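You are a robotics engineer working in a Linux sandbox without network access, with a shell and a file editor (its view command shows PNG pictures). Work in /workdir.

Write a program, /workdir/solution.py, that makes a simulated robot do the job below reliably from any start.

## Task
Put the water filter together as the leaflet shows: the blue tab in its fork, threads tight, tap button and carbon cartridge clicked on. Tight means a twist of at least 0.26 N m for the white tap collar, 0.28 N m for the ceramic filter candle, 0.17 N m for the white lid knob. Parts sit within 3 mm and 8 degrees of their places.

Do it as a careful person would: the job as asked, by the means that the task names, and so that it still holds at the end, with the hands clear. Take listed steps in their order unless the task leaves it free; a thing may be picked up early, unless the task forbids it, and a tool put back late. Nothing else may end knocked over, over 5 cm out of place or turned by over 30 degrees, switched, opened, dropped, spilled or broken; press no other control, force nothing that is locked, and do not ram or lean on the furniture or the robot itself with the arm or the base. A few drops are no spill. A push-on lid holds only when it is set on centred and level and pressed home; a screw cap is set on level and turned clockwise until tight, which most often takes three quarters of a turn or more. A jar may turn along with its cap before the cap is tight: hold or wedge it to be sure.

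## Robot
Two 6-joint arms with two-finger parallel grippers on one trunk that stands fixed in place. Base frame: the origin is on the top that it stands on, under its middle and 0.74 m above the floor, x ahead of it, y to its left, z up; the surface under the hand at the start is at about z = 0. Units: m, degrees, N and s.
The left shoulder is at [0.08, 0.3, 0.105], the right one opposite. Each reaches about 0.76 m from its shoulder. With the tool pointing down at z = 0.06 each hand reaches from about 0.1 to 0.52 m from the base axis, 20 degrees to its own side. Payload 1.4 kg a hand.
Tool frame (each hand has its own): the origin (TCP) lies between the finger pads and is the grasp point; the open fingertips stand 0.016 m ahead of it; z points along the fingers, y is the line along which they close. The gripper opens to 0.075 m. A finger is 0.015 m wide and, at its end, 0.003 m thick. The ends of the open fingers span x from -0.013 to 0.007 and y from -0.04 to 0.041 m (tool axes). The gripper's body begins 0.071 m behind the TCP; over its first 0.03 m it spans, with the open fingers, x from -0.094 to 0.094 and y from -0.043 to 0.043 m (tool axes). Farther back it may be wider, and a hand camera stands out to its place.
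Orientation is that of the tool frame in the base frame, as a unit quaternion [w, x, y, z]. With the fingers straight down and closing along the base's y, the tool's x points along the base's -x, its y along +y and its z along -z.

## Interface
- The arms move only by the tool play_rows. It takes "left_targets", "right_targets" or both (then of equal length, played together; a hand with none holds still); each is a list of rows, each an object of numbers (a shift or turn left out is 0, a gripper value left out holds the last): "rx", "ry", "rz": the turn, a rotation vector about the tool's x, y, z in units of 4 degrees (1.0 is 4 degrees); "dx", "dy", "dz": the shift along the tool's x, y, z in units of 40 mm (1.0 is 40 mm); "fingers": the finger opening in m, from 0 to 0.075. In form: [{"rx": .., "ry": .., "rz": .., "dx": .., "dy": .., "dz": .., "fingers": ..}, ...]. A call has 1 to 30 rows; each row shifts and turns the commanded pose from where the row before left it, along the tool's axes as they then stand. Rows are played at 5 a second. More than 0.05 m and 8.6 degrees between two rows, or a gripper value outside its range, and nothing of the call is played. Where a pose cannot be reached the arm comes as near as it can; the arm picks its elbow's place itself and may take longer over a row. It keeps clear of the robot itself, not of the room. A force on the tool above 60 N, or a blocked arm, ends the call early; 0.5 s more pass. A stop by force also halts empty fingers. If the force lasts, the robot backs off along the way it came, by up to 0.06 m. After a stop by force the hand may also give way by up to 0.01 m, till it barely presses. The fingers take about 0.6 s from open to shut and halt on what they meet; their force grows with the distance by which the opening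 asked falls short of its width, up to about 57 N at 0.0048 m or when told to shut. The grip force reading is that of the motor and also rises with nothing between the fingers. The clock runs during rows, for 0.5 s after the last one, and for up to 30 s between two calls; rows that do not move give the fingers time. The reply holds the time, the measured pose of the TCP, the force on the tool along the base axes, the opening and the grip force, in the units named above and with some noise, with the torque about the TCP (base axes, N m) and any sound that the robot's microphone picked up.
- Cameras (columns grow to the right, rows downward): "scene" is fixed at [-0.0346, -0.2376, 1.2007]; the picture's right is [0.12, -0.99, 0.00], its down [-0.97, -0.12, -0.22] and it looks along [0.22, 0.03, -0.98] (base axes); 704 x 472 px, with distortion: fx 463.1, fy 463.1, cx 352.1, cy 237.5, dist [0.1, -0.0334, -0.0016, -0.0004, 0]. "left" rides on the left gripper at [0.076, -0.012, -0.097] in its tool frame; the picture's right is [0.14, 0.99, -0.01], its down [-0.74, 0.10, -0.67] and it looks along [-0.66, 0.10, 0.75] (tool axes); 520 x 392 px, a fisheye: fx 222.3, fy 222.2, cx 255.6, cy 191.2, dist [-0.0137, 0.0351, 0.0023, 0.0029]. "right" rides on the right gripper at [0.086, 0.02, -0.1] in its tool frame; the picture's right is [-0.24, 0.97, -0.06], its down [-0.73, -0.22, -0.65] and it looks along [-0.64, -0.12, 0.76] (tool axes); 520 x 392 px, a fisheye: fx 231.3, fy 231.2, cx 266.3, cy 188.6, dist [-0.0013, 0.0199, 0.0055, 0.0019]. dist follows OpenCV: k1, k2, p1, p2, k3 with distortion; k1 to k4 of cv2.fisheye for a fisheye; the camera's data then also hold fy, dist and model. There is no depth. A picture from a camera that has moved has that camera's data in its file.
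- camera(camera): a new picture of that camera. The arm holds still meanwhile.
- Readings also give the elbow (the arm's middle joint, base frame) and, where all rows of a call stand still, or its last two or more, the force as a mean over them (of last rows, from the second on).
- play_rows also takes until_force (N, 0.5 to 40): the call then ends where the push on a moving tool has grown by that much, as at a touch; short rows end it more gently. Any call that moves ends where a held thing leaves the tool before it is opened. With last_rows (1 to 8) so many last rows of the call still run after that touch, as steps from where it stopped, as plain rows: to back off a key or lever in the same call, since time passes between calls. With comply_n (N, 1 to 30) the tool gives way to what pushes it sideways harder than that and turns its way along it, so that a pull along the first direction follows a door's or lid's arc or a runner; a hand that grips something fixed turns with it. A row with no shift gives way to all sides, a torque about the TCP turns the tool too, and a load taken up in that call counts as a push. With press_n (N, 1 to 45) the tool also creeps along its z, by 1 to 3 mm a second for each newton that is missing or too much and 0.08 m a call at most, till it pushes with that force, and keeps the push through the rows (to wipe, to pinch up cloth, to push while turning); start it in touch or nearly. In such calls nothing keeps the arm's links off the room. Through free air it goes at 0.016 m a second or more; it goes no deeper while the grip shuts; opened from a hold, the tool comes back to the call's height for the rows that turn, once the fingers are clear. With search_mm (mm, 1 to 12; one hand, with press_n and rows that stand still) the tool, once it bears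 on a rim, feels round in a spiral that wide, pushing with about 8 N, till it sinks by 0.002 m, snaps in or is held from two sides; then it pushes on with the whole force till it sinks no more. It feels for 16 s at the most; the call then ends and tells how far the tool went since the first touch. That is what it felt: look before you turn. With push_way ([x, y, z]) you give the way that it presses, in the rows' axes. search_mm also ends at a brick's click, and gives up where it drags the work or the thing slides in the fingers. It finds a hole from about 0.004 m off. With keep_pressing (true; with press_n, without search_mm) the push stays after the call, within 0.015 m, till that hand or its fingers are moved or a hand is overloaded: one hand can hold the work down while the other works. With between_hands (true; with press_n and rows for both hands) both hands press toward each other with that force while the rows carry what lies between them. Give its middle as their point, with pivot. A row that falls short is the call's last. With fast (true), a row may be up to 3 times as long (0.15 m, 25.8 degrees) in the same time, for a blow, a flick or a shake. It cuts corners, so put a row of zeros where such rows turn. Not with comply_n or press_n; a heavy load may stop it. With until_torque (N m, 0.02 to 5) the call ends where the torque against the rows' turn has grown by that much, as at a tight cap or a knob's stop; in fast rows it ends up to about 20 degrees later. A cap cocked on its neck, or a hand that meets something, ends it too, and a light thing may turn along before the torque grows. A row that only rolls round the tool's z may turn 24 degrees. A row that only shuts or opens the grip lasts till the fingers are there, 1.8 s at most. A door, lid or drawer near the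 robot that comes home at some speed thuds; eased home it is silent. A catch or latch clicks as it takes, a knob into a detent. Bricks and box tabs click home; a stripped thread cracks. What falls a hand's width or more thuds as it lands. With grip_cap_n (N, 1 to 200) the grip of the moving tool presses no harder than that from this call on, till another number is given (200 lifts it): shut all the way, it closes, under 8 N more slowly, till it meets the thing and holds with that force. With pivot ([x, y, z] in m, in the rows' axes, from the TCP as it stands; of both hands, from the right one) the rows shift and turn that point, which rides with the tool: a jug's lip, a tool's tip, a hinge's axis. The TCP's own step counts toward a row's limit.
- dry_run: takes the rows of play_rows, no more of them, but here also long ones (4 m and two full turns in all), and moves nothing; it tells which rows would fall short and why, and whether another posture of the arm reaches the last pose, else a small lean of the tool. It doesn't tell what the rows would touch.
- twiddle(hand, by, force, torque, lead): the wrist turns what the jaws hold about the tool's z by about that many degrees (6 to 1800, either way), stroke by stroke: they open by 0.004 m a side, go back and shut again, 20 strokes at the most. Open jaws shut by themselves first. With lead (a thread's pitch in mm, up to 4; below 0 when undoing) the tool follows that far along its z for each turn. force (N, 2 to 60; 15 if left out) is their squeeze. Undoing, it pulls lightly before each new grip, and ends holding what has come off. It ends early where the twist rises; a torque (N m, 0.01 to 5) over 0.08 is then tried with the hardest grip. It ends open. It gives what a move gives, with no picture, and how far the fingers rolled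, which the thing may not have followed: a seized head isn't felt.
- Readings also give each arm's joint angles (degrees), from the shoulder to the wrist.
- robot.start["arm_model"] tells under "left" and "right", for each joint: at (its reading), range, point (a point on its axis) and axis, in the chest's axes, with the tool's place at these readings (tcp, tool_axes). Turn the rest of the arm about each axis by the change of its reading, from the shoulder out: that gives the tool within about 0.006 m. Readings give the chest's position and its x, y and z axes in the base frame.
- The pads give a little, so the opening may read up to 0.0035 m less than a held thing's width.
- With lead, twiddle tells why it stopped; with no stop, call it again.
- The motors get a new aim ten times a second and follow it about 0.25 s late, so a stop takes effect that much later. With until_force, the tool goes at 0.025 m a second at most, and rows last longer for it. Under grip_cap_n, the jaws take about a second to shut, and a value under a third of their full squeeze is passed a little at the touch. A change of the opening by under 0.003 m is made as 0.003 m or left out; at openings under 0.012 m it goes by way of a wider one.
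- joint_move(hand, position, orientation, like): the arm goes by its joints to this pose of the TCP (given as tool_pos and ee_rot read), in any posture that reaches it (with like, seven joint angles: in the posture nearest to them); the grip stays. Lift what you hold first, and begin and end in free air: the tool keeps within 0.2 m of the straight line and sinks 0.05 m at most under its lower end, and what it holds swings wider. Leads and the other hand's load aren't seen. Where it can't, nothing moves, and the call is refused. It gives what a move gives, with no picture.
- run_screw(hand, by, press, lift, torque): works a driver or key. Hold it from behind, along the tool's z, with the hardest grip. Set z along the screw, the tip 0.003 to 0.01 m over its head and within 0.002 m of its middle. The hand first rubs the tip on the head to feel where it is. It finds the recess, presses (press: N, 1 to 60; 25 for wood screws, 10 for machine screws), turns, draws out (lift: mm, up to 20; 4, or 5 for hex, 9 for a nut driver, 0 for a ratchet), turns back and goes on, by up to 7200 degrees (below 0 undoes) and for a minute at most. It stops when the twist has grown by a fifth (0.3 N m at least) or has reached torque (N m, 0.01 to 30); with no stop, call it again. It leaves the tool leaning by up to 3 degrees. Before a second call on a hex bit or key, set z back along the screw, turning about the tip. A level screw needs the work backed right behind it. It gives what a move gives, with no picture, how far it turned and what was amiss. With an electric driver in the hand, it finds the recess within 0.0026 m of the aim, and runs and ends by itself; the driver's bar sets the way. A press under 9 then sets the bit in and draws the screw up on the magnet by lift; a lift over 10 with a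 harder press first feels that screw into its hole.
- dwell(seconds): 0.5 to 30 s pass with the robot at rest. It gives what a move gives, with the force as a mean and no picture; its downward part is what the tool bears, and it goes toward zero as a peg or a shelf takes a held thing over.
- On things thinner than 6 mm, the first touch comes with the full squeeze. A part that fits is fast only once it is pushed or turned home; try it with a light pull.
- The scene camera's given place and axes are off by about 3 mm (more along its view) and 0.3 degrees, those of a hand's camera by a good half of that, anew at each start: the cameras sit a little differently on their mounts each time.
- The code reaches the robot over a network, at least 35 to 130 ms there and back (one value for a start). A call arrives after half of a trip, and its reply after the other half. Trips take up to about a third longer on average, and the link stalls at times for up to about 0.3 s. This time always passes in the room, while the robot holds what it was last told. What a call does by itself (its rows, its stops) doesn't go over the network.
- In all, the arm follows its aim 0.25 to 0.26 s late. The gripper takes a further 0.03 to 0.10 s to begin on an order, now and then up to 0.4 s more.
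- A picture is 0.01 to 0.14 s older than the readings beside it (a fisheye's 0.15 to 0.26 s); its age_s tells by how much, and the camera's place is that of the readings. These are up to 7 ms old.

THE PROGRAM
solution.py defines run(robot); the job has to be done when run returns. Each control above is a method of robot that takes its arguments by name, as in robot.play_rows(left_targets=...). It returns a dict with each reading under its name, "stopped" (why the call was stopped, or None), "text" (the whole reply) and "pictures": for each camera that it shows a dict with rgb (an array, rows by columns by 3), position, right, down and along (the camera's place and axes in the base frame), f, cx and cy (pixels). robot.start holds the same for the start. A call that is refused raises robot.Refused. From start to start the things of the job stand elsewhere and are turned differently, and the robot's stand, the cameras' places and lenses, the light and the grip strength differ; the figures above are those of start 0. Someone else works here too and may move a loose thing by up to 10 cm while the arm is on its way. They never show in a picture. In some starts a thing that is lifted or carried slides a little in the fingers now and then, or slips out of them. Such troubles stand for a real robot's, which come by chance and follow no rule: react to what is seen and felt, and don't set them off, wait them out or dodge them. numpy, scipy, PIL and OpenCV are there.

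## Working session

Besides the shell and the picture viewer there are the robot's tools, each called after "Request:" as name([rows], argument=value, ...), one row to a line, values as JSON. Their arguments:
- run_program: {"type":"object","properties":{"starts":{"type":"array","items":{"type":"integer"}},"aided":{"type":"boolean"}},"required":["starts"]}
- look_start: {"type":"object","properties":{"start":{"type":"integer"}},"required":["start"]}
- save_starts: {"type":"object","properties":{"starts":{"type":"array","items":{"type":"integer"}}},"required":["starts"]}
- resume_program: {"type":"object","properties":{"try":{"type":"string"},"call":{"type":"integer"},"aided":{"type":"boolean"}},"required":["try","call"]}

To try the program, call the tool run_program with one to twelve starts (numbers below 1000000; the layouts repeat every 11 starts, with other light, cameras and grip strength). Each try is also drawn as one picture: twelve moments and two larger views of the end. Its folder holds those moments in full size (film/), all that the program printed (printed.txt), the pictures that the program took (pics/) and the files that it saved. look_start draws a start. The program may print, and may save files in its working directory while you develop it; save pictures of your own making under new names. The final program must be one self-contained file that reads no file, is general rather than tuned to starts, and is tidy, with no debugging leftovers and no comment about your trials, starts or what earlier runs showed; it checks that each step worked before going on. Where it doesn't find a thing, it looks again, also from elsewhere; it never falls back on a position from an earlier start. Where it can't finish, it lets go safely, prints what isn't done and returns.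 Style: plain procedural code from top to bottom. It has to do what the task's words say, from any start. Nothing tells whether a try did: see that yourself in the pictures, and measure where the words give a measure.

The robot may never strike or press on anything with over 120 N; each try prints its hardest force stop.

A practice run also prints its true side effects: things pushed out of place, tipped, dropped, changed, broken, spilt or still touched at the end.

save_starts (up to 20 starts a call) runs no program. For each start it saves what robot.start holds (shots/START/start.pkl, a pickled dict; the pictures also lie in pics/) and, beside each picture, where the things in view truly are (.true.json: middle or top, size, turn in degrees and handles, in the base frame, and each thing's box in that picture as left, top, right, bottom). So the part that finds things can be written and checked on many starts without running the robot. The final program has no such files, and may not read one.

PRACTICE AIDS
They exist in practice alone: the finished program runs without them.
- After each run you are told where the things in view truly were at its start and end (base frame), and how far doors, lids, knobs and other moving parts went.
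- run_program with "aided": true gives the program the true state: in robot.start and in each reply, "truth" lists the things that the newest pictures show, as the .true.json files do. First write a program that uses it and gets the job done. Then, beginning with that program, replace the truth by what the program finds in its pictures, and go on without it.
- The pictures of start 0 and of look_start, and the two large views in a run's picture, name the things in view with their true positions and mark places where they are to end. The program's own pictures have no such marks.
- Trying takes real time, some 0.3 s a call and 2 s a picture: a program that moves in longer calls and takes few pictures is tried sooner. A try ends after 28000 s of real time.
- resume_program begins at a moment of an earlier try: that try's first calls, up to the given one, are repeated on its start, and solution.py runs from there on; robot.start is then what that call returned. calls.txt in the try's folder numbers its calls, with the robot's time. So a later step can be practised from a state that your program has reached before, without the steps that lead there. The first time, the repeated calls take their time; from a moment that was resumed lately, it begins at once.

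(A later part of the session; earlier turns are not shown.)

```bash
cd /workdir; cat src/g_look.py src/i_plan.py src/j_hands.py; cat dev/hooks.py dev/mk.sh dev/lib.py; cat exp/e2.py
```

```text
# ---------------------------------------------------------------- looking with a hand's camera

def snap(arm):
    """A view from the hand's camera, placed where the filter expects it."""
    view = prepare(cell.robot.camera(camera=arm.name)["pictures"][arm.name])
    view.arm, view.joints = arm, joints_of(arm, view.pose @ inv(arm.bracket))
    forget(slice(arm.block.stop - 6, arm.block.stop), PLAY_DOUBT)
    view.pose = true_tool(arm, view.joints) @ arm.mount
    return view


def screen_for(view, thing):
    """What may hide the thing from the view: the hands, their loads and the other things."""
    arm, tool = view.arm, view.pose @ inv(view.arm.mount)
    screen = placed(gripper_shape(arm.opening), tool) + arm_shape(other(arm))
    for it in cell.things:
        holders = [hand for hand in cell.arms if hand.load is it]
        pose = (tool if holders[0] is arm else true_tool(holders[0])) @ it.hold if holders else it.pose
        if it is not thing and norm(pose[:3, 3] - tool[:3, 3]) < 400:
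            screen += placed(it.shape, pose)
    return screen


def watch(thing, doubt):
    """Makes the thing the one in view, its place known only to within doubt."""
    cell.watched = thing
    forget(THING, [doubt, doubt, doubt * (3 if thing.lying else 0.6)])


def locate(view, thing, least=0.3):
    """Fits a thing that rests on the table, and lets the filter learn from it. Gives the fit, or None."""
    if cell.watched is not thing:
        watch(thing, 8)
    forget(slice(LOOKS, LOOKS + 1), [20 / thing.shape[0]["high"][0]])
    arm, before, pose = view.arm, cell.errors.copy(), thing.pose

    def standing(errors):
        change = errors - before
        x, y, turn = change[THING]
        return (shift(*(pose[:3, 3] + (x, y, change[TABLE]))) @ spin("z", turn) @ shift(*-pose[:3, 3]) @ pose
                @ grow(1 + change[SIZE] / 100))

    def seen(camera, where):
        return grow(1 / size_of(where)) @ inv(camera) @ where

    def expected(errors):
        return seen(true_tool(arm, view.joints, errors) @ arm.mount, standing(errors) @ grow(1 + errors[LOOKS] / 100))

    back = inv(expected(before))
    slopes = slopes_of(lambda errors: offset_of(back @ expected(errors)), before)
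    spread = np.linalg.cholesky(slopes @ cell.doubt @ slopes.T)
    found = fit(view, thing.shape, pose, spread, screen_for(view, thing))
    if found.score < least or norm(found.values) > 5.5:
        return None
    gain = cell.doubt @ slopes.T @ inv(spread.T)
    measured = offset_of(back @ seen(view.pose, found.pose))
    for _ in range(3):
        cell.errors = cell.errors + gain @ np.linalg.solve(spread, measured - offset_of(back @ expected(cell.errors)))
    cell.doubt = cell.doubt - gain @ (np.eye(6) - found.doubt) @ gain.T
    view.pose = true_tool(arm, view.joints) @ arm.mount
    change = cell.errors - before
    for it in cell.things:
        it.pose = shift(z=change[TABLE]) @ it.pose @ grow(1 + change[SIZE] / 100)
        it.hold = it.hold @ grow(1 + change[SIZE] / 100)
    thing.pose = standing(cell.errors)
    return found


def check_hold(view, doubt=1.0, least=0.3):
    """Fits the hand's load and notes how it sits in the fingers. Gives the fit, or None."""
    arm, thing = view.arm, view.arm.load
    tool = view.pose @ inv(arm.mount)
    axes, grip = thing.hold[:3, :3].T / size_of(thing.hold), apply(inv(thing.hold), (0, 0, 6))
    turns = axes * (1.0, 2.5 * doubt, 1.0)
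    spread = np.block([[axes * (1.5 * doubt, 0.7, 1.5 * doubt), np.cross(grip, np.radians(turns.T)).T],
                       [np.zeros((3, 3)), turns]])
    found = fit(view, thing.shape, tool @ thing.hold, spread, screen_for(view, thing))
    if found.score < least:
        return None
    thing.hold = inv(tool) @ found.pose
    return found


def new_thing(kind, pose, lying=False):
    thing = SimpleNamespace(number=len(cell.things), kind=kind, shape=SHAPES[kind], pose=pose, lying=lying, hold=np.eye(4))
    cell.things.append(thing)
    return thing


def calibrate(arm, base):
    """Looks at the base from several sides, so that the filter knows the arm's errors there."""
    for swing, tilt, back, side in ((0, 35, 50, 0), (30, 20, 70, 50), (-35, 45, 40, -50), (0, 50, 130, 0), (0, 25, 20, 0)):
        heading = bearing(base.pose[:3, 3] - arm.foot[:3, 3]) + swing * arm.side
        point = apply(shift(*base.pose[:3, 3]) @ spin("z", heading), (-back, side * arm.side, 185))
        goals = [tool_at(point, heading, tilt + more) for more in (0, 10, 20, 30)]
        goals = [goal for goal in goals if joint_margin(joints_for(arm, goal)) > 4]
        if goals:
            travel(arm, goals[0])
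            locate(snap(arm), base)


# ---------------------------------------------------------------- choosing an arm and a grasp

def part(seat, rim, height, depth, width, tilts, squeeze, aside=0.0):
    """seat: its height in the filter; rim: the height it has to clear on its way down. The fingers pinch it at
    this height, depth beyond the tool's point, with one of the tilts (the first is best) and this squeeze."""
    return SimpleNamespace(seat=seat, rim=rim, height=height, depth=depth, width=width, tilts=tilts,
                           squeeze=squeeze, aside=aside)


PARTS = {
    "seal": part(71.5, 88.7, 3.4, 13, 29.8, (20, 10, 30, 40), 5),
    "spindle": part(53.2, 88.7, 50, 8, 9.6, (20, 10, 30, 40, 50), 25),
    "collar": part(76.1, 113.4, 11, 10, 31.6, (20, 10, 30, 40), 40),
    "button": part(103, 113.4, 8, 10, 26.8, (20, 10, 30, 40), 40),
    "mineral": part(44.9, 51.3, 36, 11, 24.8, (10, 0, 20, 30), 30),
    "carbon": part(75.5, 84.2, 18, 7, 53.6, (10, 0, 20, 30), 40),
    "deck": part(112.9, 120.3, 33, 6, 16.8, (30, 20, 40, 50, 60), 57),
    "washer": part(131.3, 150.6, 3.4, 13, 33.6, (25, 15, 35, 45), 8),
    "candle": part(135.8, 150.6, 55, 4, 37.4, (62, 70), 40),
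    "sleeve": part(131.3, 228.6, 55, 6, 45.8, (45, 55, 65), 8),
    "tank": part(125.2, 228.6, 107, 7, 2.1, (55, 45, 65), 57, 82.3),
    "lid": part(234.7, 241.6, 29, 10, 23, (40, 30, 50, 60), 57),
    "knob": part(269.8, 281.2, 21, 8, 34.6, (45, 35, 55), 40),
}
SCREWED = ("collar", "candle", "knob")
TURNS = np.arange(-180.0, 180.0, 10.0)
HOVER = 36.0  # the hand looks at a thing from this far above its grasp


def grasp_of(kind, pose, turn, tilt, way):
    """The tool pose for this grasp; a stack of them for an array of turns. way is 1 or -1: the tank's side."""
    spec = PARTS[kind]
    pinch = pose @ spin("z", turn) @ shift(0, way * spec.aside, spec.height) @ grow(1 / size_of(pose))
    return pinch @ spin("y", -tilt) @ DOWN @ shift(-0.35 * spec.depth * min(tilt / 15, 1), 0, -spec.depth)


def open_width(kind, size):
    return min(PARTS[kind].width * size + 16, 75.0)


def merits(arm, tools, lifts, opening, around):
    """How good each tool pose is, reached from so far above; -inf where it does not do."""
    joints = np.array([joints_for(arm, shift(z=lift) @ tools) for lift in lifts])
    margin, gap = joint_margin(joints).min(0), np.full(len(tools), -99.0)
    able = margin > 2
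    if able.any():
        gap[able] = clearance(arm, joints[:, able].reshape(-1, 6), opening, around).reshape(len(lifts), -1).min(0)
    merit = np.minimum(gap, 12) + 0.6 * np.minimum(margin, 14) - 0.025 * norm(joints[0, :, 4:] - (90, 0))
    return np.where(gap > 1.5, merit, -np.inf)


def stroke_merits(merit):
    """For each turn, how good the clockwise stroke that begins there is, and how far it can go."""
    following = np.minimum.accumulate([np.roll(merit, k) for k in range(13)])
    worth = following + 1.2 * np.arange(13)[:, None] - 12
    worth[:4] = -np.inf
    return worth.max(0), 10.0 * worth.argmax(0)


def plans(thing, start, goal, fitted, lying=(False, False)):
    """The ways to take the thing from start to goal with one grasp, best first. fitted: goal is its seat."""
    spec, size, around, found = PARTS[thing.kind], size_of(start), obstacles(thing), []
    opening = open_width(thing.kind, size)
    top = (spec.rim - spec.seat) * size + 14 if fitted else HOVER
    for arm in cell.arms:
        for way in (1, -1) if spec.aside else (1,):
            for tilt in spec.tilts:
                turns = [np.zeros(1) if flat else TURNS for flat in lying]
                pick = merits(arm, grasp_of(thing.kind, start, turns[0], tilt, way), (0, HOVER), opening, around)
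                if pick.max() == -np.inf:
                    continue
                put = merits(arm, grasp_of(thing.kind, goal, turns[1], tilt, way), (0, top / 2, top), opening, around)
                put, strokes = stroke_merits(put) if fitted and thing.kind in SCREWED else (put, np.zeros(len(put)))
                i, j = [np.minimum(pick, put).argmax()] * 2 if thing.kind == "deck" else (pick.argmax(), put.argmax())
                merit = min(pick[i], put[j]) + 0.2 * pick[i] + 0.5 * put[j] - 0.12 * abs(tilt - spec.tilts[0])
                found.append(SimpleNamespace(arm=arm, way=way, tilt=tilt, pick=turns[0][i], put=turns[1][j],
                                             stroke=strokes[j], merit=merit))
    return sorted((plan for plan in found if plan.merit > -np.inf), key=lambda plan: -plan.merit)


def seat_of(kind, stud=0):
    """Where a part belongs, in the base's axes."""
    if kind in ("seal", "spindle", "collar", "button"):
        return shift(0, TAP_Y, PARTS[kind].seat)
    if kind in ("washer", "candle", "sleeve"):
        return shift(*STUDS[stud], PARTS[kind].seat)
    return shift(z=PARTS[kind].seat)


# ---------------------------------------------------------------- picking up and putting in

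def touch(arm, goal, force=3.0):
    """Moves slowly toward goal till the hand meets something. Gives how far above goal it ends."""
    move(arm, goal, stride=4, rest=0, until_force=force)
    return true_tool(arm)[2, 3] - goal[2, 3]


def pick(thing, plan):
    arm, spec = plan.arm, PARTS[thing.kind]

    def grasp():
        return grasp_of(thing.kind, thing.pose, plan.pick, plan.tilt, plan.way)

    park(other(arm))
    travel(arm, shift(z=HOVER) @ grasp(), open_width(thing.kind, size_of(thing.pose)))
    watch(thing, 8)
    for _ in range(3):
        if not locate(snap(arm), thing):
            raise Trouble(f"the {thing.kind} is not where it was seen")
        off = norm(true_tool(arm)[:2, 3] - grasp()[:2, 3])
        settle(arm, shift(z=HOVER * 0.7) @ grasp(), 1.0)
        if off < 6:
            break
    touch(arm, grasp())
    settle(arm, grasp(), 0.7)
    thing.hold = inv(true_tool(arm)) @ thing.pose @ spin("z", plan.pick * (thing.kind != "deck"))
    set_fingers(arm, 0, 6, grip_cap_n=spec.squeeze)
    arm.load = thing
    rise(arm, HOVER)


# ================================================================ DEV HOOKS
import pickle,json,sys,time
np.set_printoptions(precision=1,suppress=True,linewidth=200)
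NAMES={'filter base':'base','red tap seal':'seal','tap spindle':'spindle','mineral stone cartridge':'mineral','candle deck':'deck','black rubber washer':'washer','blue mesh sleeve':'sleeve','clear upper tank':'tank','blue filter lid':'lid','white tap collar':'collar','blue tap button':'button','black carbon cartridge':'carbon','ceramic filter candle':'candle','white lid knob':'knob'}
DEV=SimpleNamespace(crops=[],tags=[],n=0,truth=[],fits=[],calls=0,t0=time.time())
def P(*a):
    print(f"[{DEV.calls}|{cell.reply.get('time_s',0):.0f}]",*[round(x,2) if isinstance(x,(float,np.floating)) else x for x in a])
def dev_crop(v,items,size=300,margin=12):
    px=[project(v,Q,e[0],e[1])[0] for Q,e in items if len(e[0])] or [np.zeros((1,2))];al=np.concatenate(px);al=al[sample(v.valid,al[None])[0]>0]
    if len(al)<3: al=np.array([[0,0],v.valid.shape[::-1]])
    c=(al.max(0)+al.min(0))/2;r=(al.max(0)-al.min(0)).max()/2+margin;z=size/2/r
    M=np.array([[-z,0,z*c[0]+size/2],[0,-z,z*c[1]+size/2]]) if v.model=='fisheye' else np.array([[z,0,-z*c[0]+size/2],[0,z,-z*c[1]+size/2]])
    im=cv2.warpAffine(np.clip(v.rgb*190,0,255).astype(np.uint8),M,(size,size),flags=cv2.INTER_CUBIC)
    for p in px:
        for u in p@M[:,:2].T+M[:,2]: cv2.circle(im,tuple(np.round(np.clip(u,-999,999)*8).astype(int).tolist()),6,(255,0,0),-1,cv2.LINE_AA,3)
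    return im
_fit=fit
def fit(view,shape,pose,spread,screen):
    f=_fit(view,shape,pose,spread,screen)
    if view.model=='fisheye':
        who=sys._getframe(1).f_code.co_name
        im=dev_crop(view,[(f.pose,visible_edges(view,shape,f.pose,screen))])
        cv2.putText(im,f"{len(DEV.crops)} c{DEV.calls} {who[:8]} {f.score:.2f} v{norm(f.values):.1f}",(2,12),0,0.42,(255,255,0),1)
        DEV.crops.append(im)
    return f
def dev_save():
    for k in range(0,len(DEV.crops),20):
        ims=DEV.crops[k:k+20];W=np.zeros((300*((len(ims)+4)//5),1500,3),np.uint8)
        for i,im in enumerate(ims): W[i//5*300:i//5*300+300,i%5*300:i%5*300+300]=im
        cv2.imwrite(f'fits{k//20:02d}.jpg',W[:,:,::-1],[cv2.IMWRITE_JPEG_QUALITY,88])
class Spy:
    def __init__(s,r): s.r=r;s.start=r.start;s.Refused=r.Refused;DEV.truth=r.start.get('truth',[])
    def __getattr__(s,k):
        def call(**kw):
            DEV.calls+=1;out=getattr(s.r,k)(**kw)
            if out.get('truth'): DEV.truth=out['truth']
            if 'chest axes' in out['text']:
                extra=out['text'].split('chest axes')[1].split('\n',1)
                if len(extra)>1 or out['stopped']: P('  >>',out['stopped'],'|',extra[1].replace('\n',' ')[:330] if len(extra)>1 else '')
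            return out
        return call
def truth(kind):
    return [(np.array(t['centre'])*1000,t['tilt'],t['yaw'],t['foot_top_z']) for t in DEV.truth if NAMES.get(t['name'])==kind]
def things_from_truth(T):
    b=[t for t in T if t['name']=='filter base'][0];s=b['size'][1]/0.226;cell.errors[TABLE]=b['foot_top_z'][0]*1000
    for t in T:
        k=NAMES.get(t['name'])
        if k in(None,'candle'): continue
        Q=shift(t['centre'][0]*1000,t['centre'][1]*1000,cell.errors[TABLE])@spin('z',t['yaw'])@grow(s)@{'base':shift(-8,26),'deck':shift(-12,0)}.get(k,np.eye(4))
        new_thing(k,Q)
    cell.clutter=[]
def the(kind): return [t for t in cell.things if t.kind==kind][0]
def keep(name='state.pkl'):
    pickle.dump({k:v for k,v in vars(cell).items() if k not in('robot','reply')},open(f'{name}','wb'));P('KEPT',name)
def restore(robot,path):
    vars(cell).update(pickle.load(open(path,'rb')));cell.robot=robot;note(robot.start)
def run(robot):
    try: experiment(Spy(robot))
    finally:
        dev_save();print('real',round(time.time()-DEV.t0),'cpu',round(time.process_time()))
_restore=restore
def restore(robot,path):
    _restore(robot,path)
    for i,t in enumerate(cell.things):
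        old=dict(vars(t));vars(t).clear();vars(t).update(number=old.pop('number',i),**old)
        if t.kind!='base': t.shape=SHAPES[t.kind]
#!/bin/bash
# mk.sh experiment.py : dev build
cd /workdir && cat src/*.py dev/hooks.py "$1" > solution.py && python3 -m py_compile solution.py && echo built
import sys,glob,pickle,json,time,os
for f in sorted(glob.glob('/workdir/src/[a-y]_*.py')): exec(compile(open(f).read(),f,'exec'))
np.set_printoptions(precision=2,suppress=True,linewidth=170)
sys.path.insert(0,'/workdir/dev')
from sheet import sheet,bright
def crop(v,items,size=380,margin=10,whole=False):
    px=[project(v,P,e[0],e[1])[0] for P,e in items];al=np.concatenate(px);al=al[sample(v.valid,al[None])[0]>0] if len(al) else al
    if len(al)<3 or whole: al=np.array([[0,0],v.valid.shape[::-1]])
    c=(al.max(0)+al.min(0))/2;r=(al.max(0)-al.min(0)).max()/2+margin;z=size/2/r
    M=np.array([[-z,0,z*c[0]+size/2],[0,-z,z*c[1]+size/2]]) if v.model=='fisheye' else np.array([[z,0,-z*c[0]+size/2],[0,z,-z*c[1]+size/2]])
    im=cv2.warpAffine(np.clip(v.rgb*190,0,255).astype(np.uint8),M,(size,size),flags=cv2.INTER_CUBIC)
    for p,col in zip(px,[(255,0,0),(0,255,0),(255,255,0),(0,255,255)]*9):
        for u in p@M[:,:2].T+M[:,2]: cv2.circle(im,tuple(np.round(u*8).astype(int).tolist()),8,col,-1,cv2.LINE_AA,3)
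    return im
def show(k,base=None):
    P('  truth',k,[(c.round(1),t,z) for c,t,y,z in truth(k)],'base',[(c,y) for c,t,y,z in truth('base')])
def align(arm,base,seat,turn,height):
    thing=arm.load
    goal=lambda: base.pose@seat@spin('z',turn)@inv(thing.hold)
    travel(arm,shift(z=height)@goal());watch(base,5)
    for k in range(3):
        v=snap(arm);f=locate(v,base);h0=thing.hold.copy();g=check_hold(v)
        e=offset_of(inv(true_tool(arm))@shift(z=height)@goal())
        P('align',f and f.score,g and g.score,'hold change',offset_of(inv(h0)@thing.hold),'err',e,'part',(true_tool(arm)@thing.hold)[:3,3]);show(thing.kind)
        settle(arm,shift(z=height)@goal(),0.4)
        if norm(e[:3])<1.2: break
    return goal()
def experiment(robot):
    restore(robot,'/workdir/runs/009_start6/state.pkl');base=the('base')
    for kind in ('seal','spindle'):
        thing=the(kind);seat=seat_of(kind);spec=PARTS[kind]
        pl=plans(thing,thing.pose,base.pose@seat,True);P([(p.arm.name,p.tilt,p.pick,p.put,round(p.merit,1)) for p in pl[:3]]);plan=pl[0];arm=plan.arm
        pick(thing,plan);P('picked',arm.opening,cell.reply[arm.name+'_finger_force'],thing.pose[:3,3])
        goal=align(arm,base,seat,plan.put,spec.rim-spec.seat+12)
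        P('off',offset_of(inv(true_tool(arm))@goal))
        left=touch(arm,shift(z=-4)@goal)-4;P('left',left,arm.force,(true_tool(arm)[:3,3]-goal[:3,3]));show(kind)
        if left>4:
            way=(true_tool(arm)[:3,:3].T@-UP).tolist()
            play(arm,[{'dx':0}]*5,press_n=4,search_mm=3,push_way=way);P('searched',(true_tool(arm)[:3,3]-goal[:3,3]),arm.force);show(kind)
        v=snap(arm);locate(v,base);check_hold(v)
        set_fingers(arm,arm.opening+12);arm.load=None;rise(arm,35)
        v=snap(arm);locate(v,base);f=fit(v,thing.shape,base.pose@seat,[.5,.5,4,2,2,0.01],screen_for(v,thing));P('seat',f.score,offset_of(inv(base.pose@seat)@f.pose));show(kind)
        cell.things.remove(thing);base.shape=base.shape+placed(thing.shape,seat)
        keep(f'{kind}.pkl')
```

```bash
cd /workdir; ls runs | tail; ls start0/pics shots/6 shots/6/pics; cat runs/010_start6/printed.txt | cut -c1-260
```

```text
002_start1
003_start6
004_start6
005_start6
006_start1
007_start1
008_start12
008_start23
009_start6
010_start6
shots/6:
pics
start.pkl

shots/6/pics:
000_left.json
000_left.png
000_left.true.json
000_right.json
000_right.png
000_right.true.json
000_scene.json
000_scene.png
000_scene.true.json

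start0/pics:
000_left.json
000_left.png
000_right.json
000_right.png
000_scene.json
000_scene.png
[0|98] [('right', 20, np.float64(130.0), np.float64(100.0), np.float64(27.3)), ('right', 30, np.float64(130.0), np.float64(120.0), np.float64(26.7)), ('left', 20, np.float64(-20.0), np.float64(80.0), np.float64(26.2))]
[8|114] picked 16.1 3.3 [171.3  -4.7   0.3]
[10|117] align 0.6 0.35 hold change [-0.6 -1.   0.5 -0.1  3.2  0.1] err [ 3.5  0.4  0.5 -0.1 -2.8 -0.3] part [248.5 -28.4 100.2]
[10|117]   truth seal [(array([250., -28., 101.]), 0, [0.099, 0.104])] base [(array([341., -16.,  61.]), -78.0)]
[14|121] align 0.56 0.35 hold change [-0.5 -0.9  0.6 -0.   2.1  0.1] err [-0.   1.5 -0.2 -0.5 -1.9 -0.1] part [246.1 -30.5  98.5]
[14|121]   truth seal [(array([248., -29.,  99.]), 3, [0.096, 0.103])] base [(array([341., -16.,  61.]), -78.0)]
[18|124] align 0.54 0.3 hold change [-0.  -0.1 -0.  -0.   0.1  0. ] err [ 1.2 -0.5  0.2 -0.   0.1 -0.2] part [246.5 -28.   99.3]
[18|124]   truth seal [(array([248., -26., 100.]), 5, [0.096, 0.104])] base [(array([341., -16.,  61.]), -78.0)]
[20|127] off [12.1  0.  26.6  0.  -0.1  0.3]
[21|127]   >> stopped in row 5 (right hand): the force on the tool changed by as much as was asked; the commanded pose now lies on the row's line, as far along as the tool got | stopped in row 5 (right hand): the force on the tool changed by as much as was ask
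[21|128] left 18.48 [ 0.3  1.  -0.4] [ 0.8  0.9 18.5]
[21|128]   truth seal [(array([248., -26.,  89.]), 1, [0.086, 0.092])] base [(array([341., -16.,  61.]), -78.0)]
[22|145] searched [-0.8  1.6 17.3] [-0.4 -0.4  5.3]
[22|145]   truth seal [(array([248., -26.,  89.]), 1, [0.086, 0.092])] base [(array([341., -16.,  61.]), -78.0)]
[26|149] seat 0.61 [-0.8  0.1 15.   2.3  0.1  0. ]
[26|149]   truth seal [(array([244., -26.,  87.]), 16, [0.079, 0.095])] base [(array([341., -16.,  61.]), -78.0)]
[26|149] KEPT seal.pkl
[26|149] [('left', 20, np.float64(120.0), np.float64(20.0), np.float64(26.4)), ('right', 20, np.float64(-140.0), np.float64(130.0), np.float64(26.3)), ('left', 30, np.float64(120.0), np.float64(20.0), np.float64(24.8))]
[34|166] picked 8.1 37.9 [270.5 138.8   0.2]
[36|168] align 0.61 0.56 hold change [ 0.9  0.2 -0.9 -0.  -0.6 -0. ] err [-2.4  3.1  0.7 -0.   0.5 -0.1] part [243.1 -28.6  99. ]
[36|168]   truth spindle [(array([244., -31., 127.]), 0, [0.097, 0.156])] base [(array([341., -16.,  61.]), -78.0)]
[40|171] align 0.6 0.61 hold change [ 0.4  0.1 -0.4  0.1 -0.   0. ] err [ 1.  -1.1 -0.8 -0.2  0.1 -0.2] part [248.3 -29.   98.7]
[40|171]   truth spindle [(array([249., -31., 127.]), 1, [0.097, 0.157])] base [(array([341., -16.,  61.]), -78.0)]
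[44|174] align 0.61 0.62 hold change [ 0.2  0.1 -0.2  0.   0.1 -0. ] err [ 0.6 -0.7 -0.2  0.1 -0.1  0.1] part [247.3 -28.6  99.2]
[44|174]   truth spindle [(array([248., -30., 128.]), 1, [0.098, 0.157])] base [(array([341., -16.,  61.]), -78.0)]
[47|178] off [17.   0.2 44.8 -0.1  0.1  0.2]
[48|178]   >> stopped in row 3 (left hand): the force on the tool changed by as much as was asked; the commanded pose now lies on the row's line, as far along as the tool got | stopped in row 3 (left hand): the force on the tool changed by as much as was asked
[48|179] left 46.33 [-0.4  0.3 -0.7] [ 0.4 -0.6 46.3]
[48|179]   truth spindle [(array([247., -31., 126.]), 1, [0.097, 0.156])] base [(array([341., -16.,  61.]), -78.0)]
[49|201] searched [-0.2  0.4  5.1] [-0.6  0.4  4.5]
[49|201]   truth spindle [(array([247., -30.,  86.]), 1, [0.057, 0.116])] base [(array([341., -16.,  61.]), -78.0)]
[53|204] seat 0.63 [0.  0.1 4.7 0.3 0.2 0. ]
[53|204]   truth spindle [(array([247., -29.,  86.]), 1, [0.057, 0.116])] base [(array([341., -16.,  61.]), -78.0)]
[53|204] KEPT spindle.pkl
real 148 cpu 5
```

View /workdir/runs/010_start6/fits00.jpg

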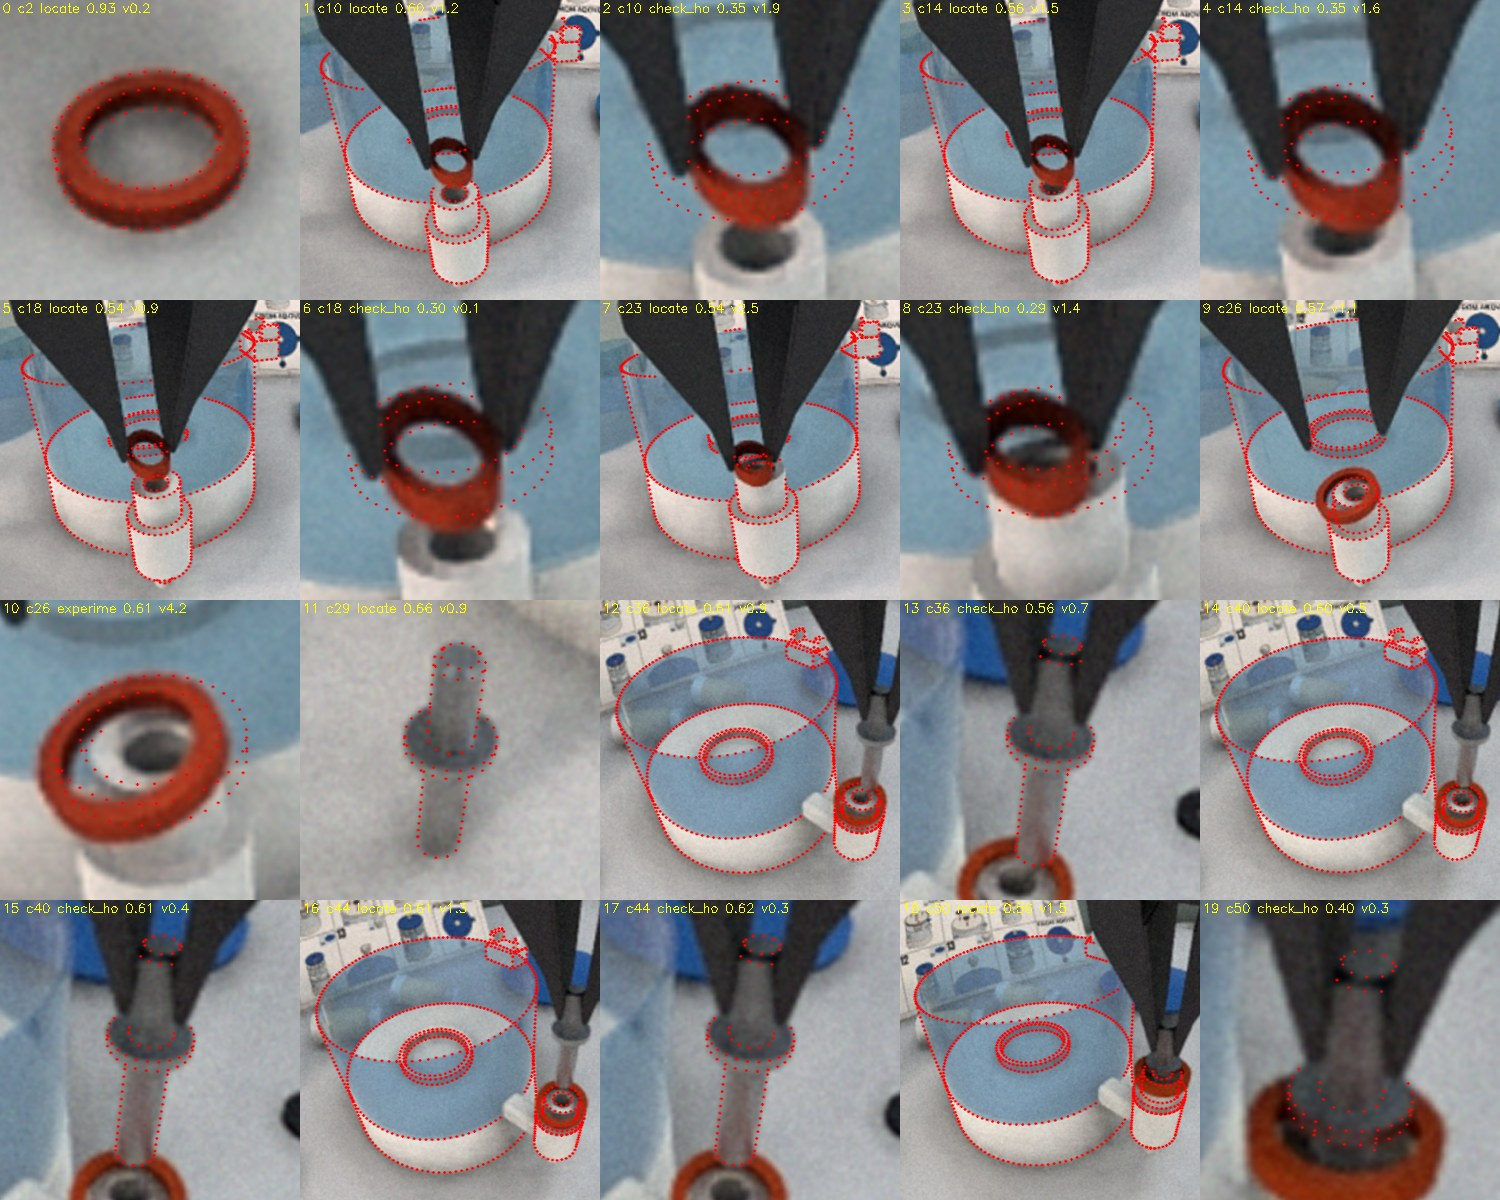

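```bash
cd /workdir; ls -t . /tmp/*.png /tmp/*.jpg 2>/dev/null | head -80; ls runs/010_start6 runs/002_start1 | head -40
```

```text
/tmp/m0.png
/tmp/m1.png
/tmp/m3.png
/tmp/m2.png
/tmp/lf17.png
/tmp/lf16.png
/tmp/lf15.png
/tmp/lf14.png
/tmp/lf13.png
/tmp/lf12.png
/tmp/lf11.png
/tmp/lf10.png
/tmp/lf9.png
/tmp/lf8.png
/tmp/lf7.png
/tmp/lf6.png
/tmp/lf5.png
/tmp/lf4.png
/tmp/lf3.png
/tmp/lf2.png
/tmp/lf1.png
/tmp/lf0.png
/tmp/m.png

.:
runs
__pycache__
solution.py
src
exp
dev
old
shots
pics
start0
runs/002_start1:
pics

runs/010_start6:
calls.txt
film
film.png
fits00.jpg
fits01.jpg
pics
printed.txt
seal.pkl
solution.py
spindle.pkl
```

View /workdir/start0/pics/000_scene.png

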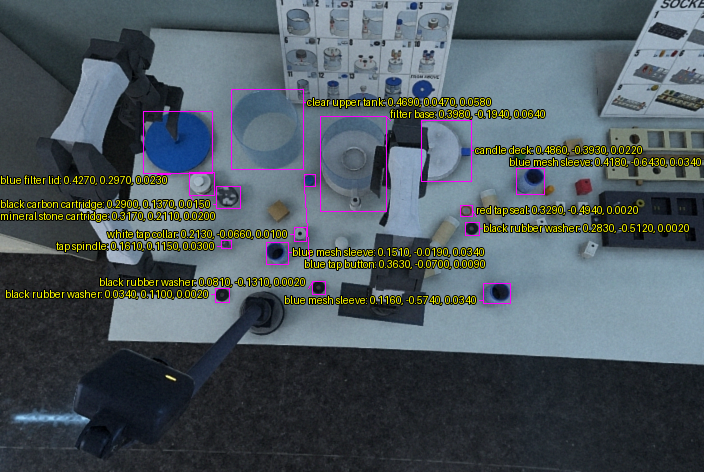

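```bash
cd /workdir; python3 -c "
from PIL import Image
import glob
for f in sorted(glob.glob('/tmp/lf*.png'))+sorted(glob.glob('/tmp/m*.png')): print(f, Image.open(f).size)
"; ls pics | tail -80 | tr '\n' ' '; cat dev/sheet.py; ls dev exp old
```

```text
/tmp/lf0.png (1500, 1080)
/tmp/lf1.png (1500, 1080)
/tmp/lf10.png (1500, 1080)
/tmp/lf11.png (1500, 1080)
/tmp/lf12.png (1500, 1080)
/tmp/lf13.png (1500, 1080)
/tmp/lf14.png (1500, 1080)
/tmp/lf15.png (1500, 1080)
/tmp/lf16.png (1500, 1080)
/tmp/lf17.png (1500, 1080)
/tmp/lf2.png (1500, 1080)
/tmp/lf3.png (1500, 1080)
/tmp/lf4.png (1500, 1080)
/tmp/lf5.png (1500, 1080)
/tmp/lf6.png (1500, 1080)
/tmp/lf7.png (1500, 1080)
/tmp/lf8.png (1500, 1080)
/tmp/lf9.png (1500, 1080)
/tmp/m.png (1408, 944)
/tmp/m0.png (1794, 1604)
/tmp/m1.png (1560, 1560)
/tmp/m2.png (1560, 1568)
/tmp/m3.png (1560, 1176)
import sys,pickle,numpy as np,cv2
def sheet(ims,tags,path,cols=3,scale=1.0):
    ims=[cv2.resize(i,None,fx=scale,fy=scale,interpolation=cv2.INTER_CUBIC) for i in ims]
    h=max(i.shape[0] for i in ims);w=max(i.shape[1] for i in ims)
    W=np.zeros((h*((len(ims)+cols-1)//cols),w*cols,3),np.uint8)
    for k,(i,t) in enumerate(zip(ims,tags)):
        i=np.ascontiguousarray(i);cv2.putText(i,str(t),(3,14),0,0.5,(255,255,0),1)
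        W[k//cols*h:k//cols*h+i.shape[0],k%cols*w:k%cols*w+i.shape[1]]=i
    cv2.imwrite(path,W[:,:,::-1])
def bright(im):
    return np.clip(im*(235/np.percentile(im,99.5)),0,255).astype(np.uint8)
dev:
ba.py
base.py
bundle.py
cam.py
hooks.py
kin.py
lib.py
mk.sh
mv.py
par.py
proj.py
shapes0.py
sheet.py

exp:
e1.py
e2.py

old:
src_m
```

```bash
cd /workdir; python3 -c "
from PIL import Image
ims=[Image.open(f'/tmp/lf{i}.png').resize((375,270)) for i in range(18)]
W=Image.new('RGB',(1875,1080))
for i,im in enumerate(ims): W.paste(im,(i%5*375,i//5*270))
W.resize((1400,806)).save('/tmp/lfall.jpg')
"
```

```text
(no output)
```

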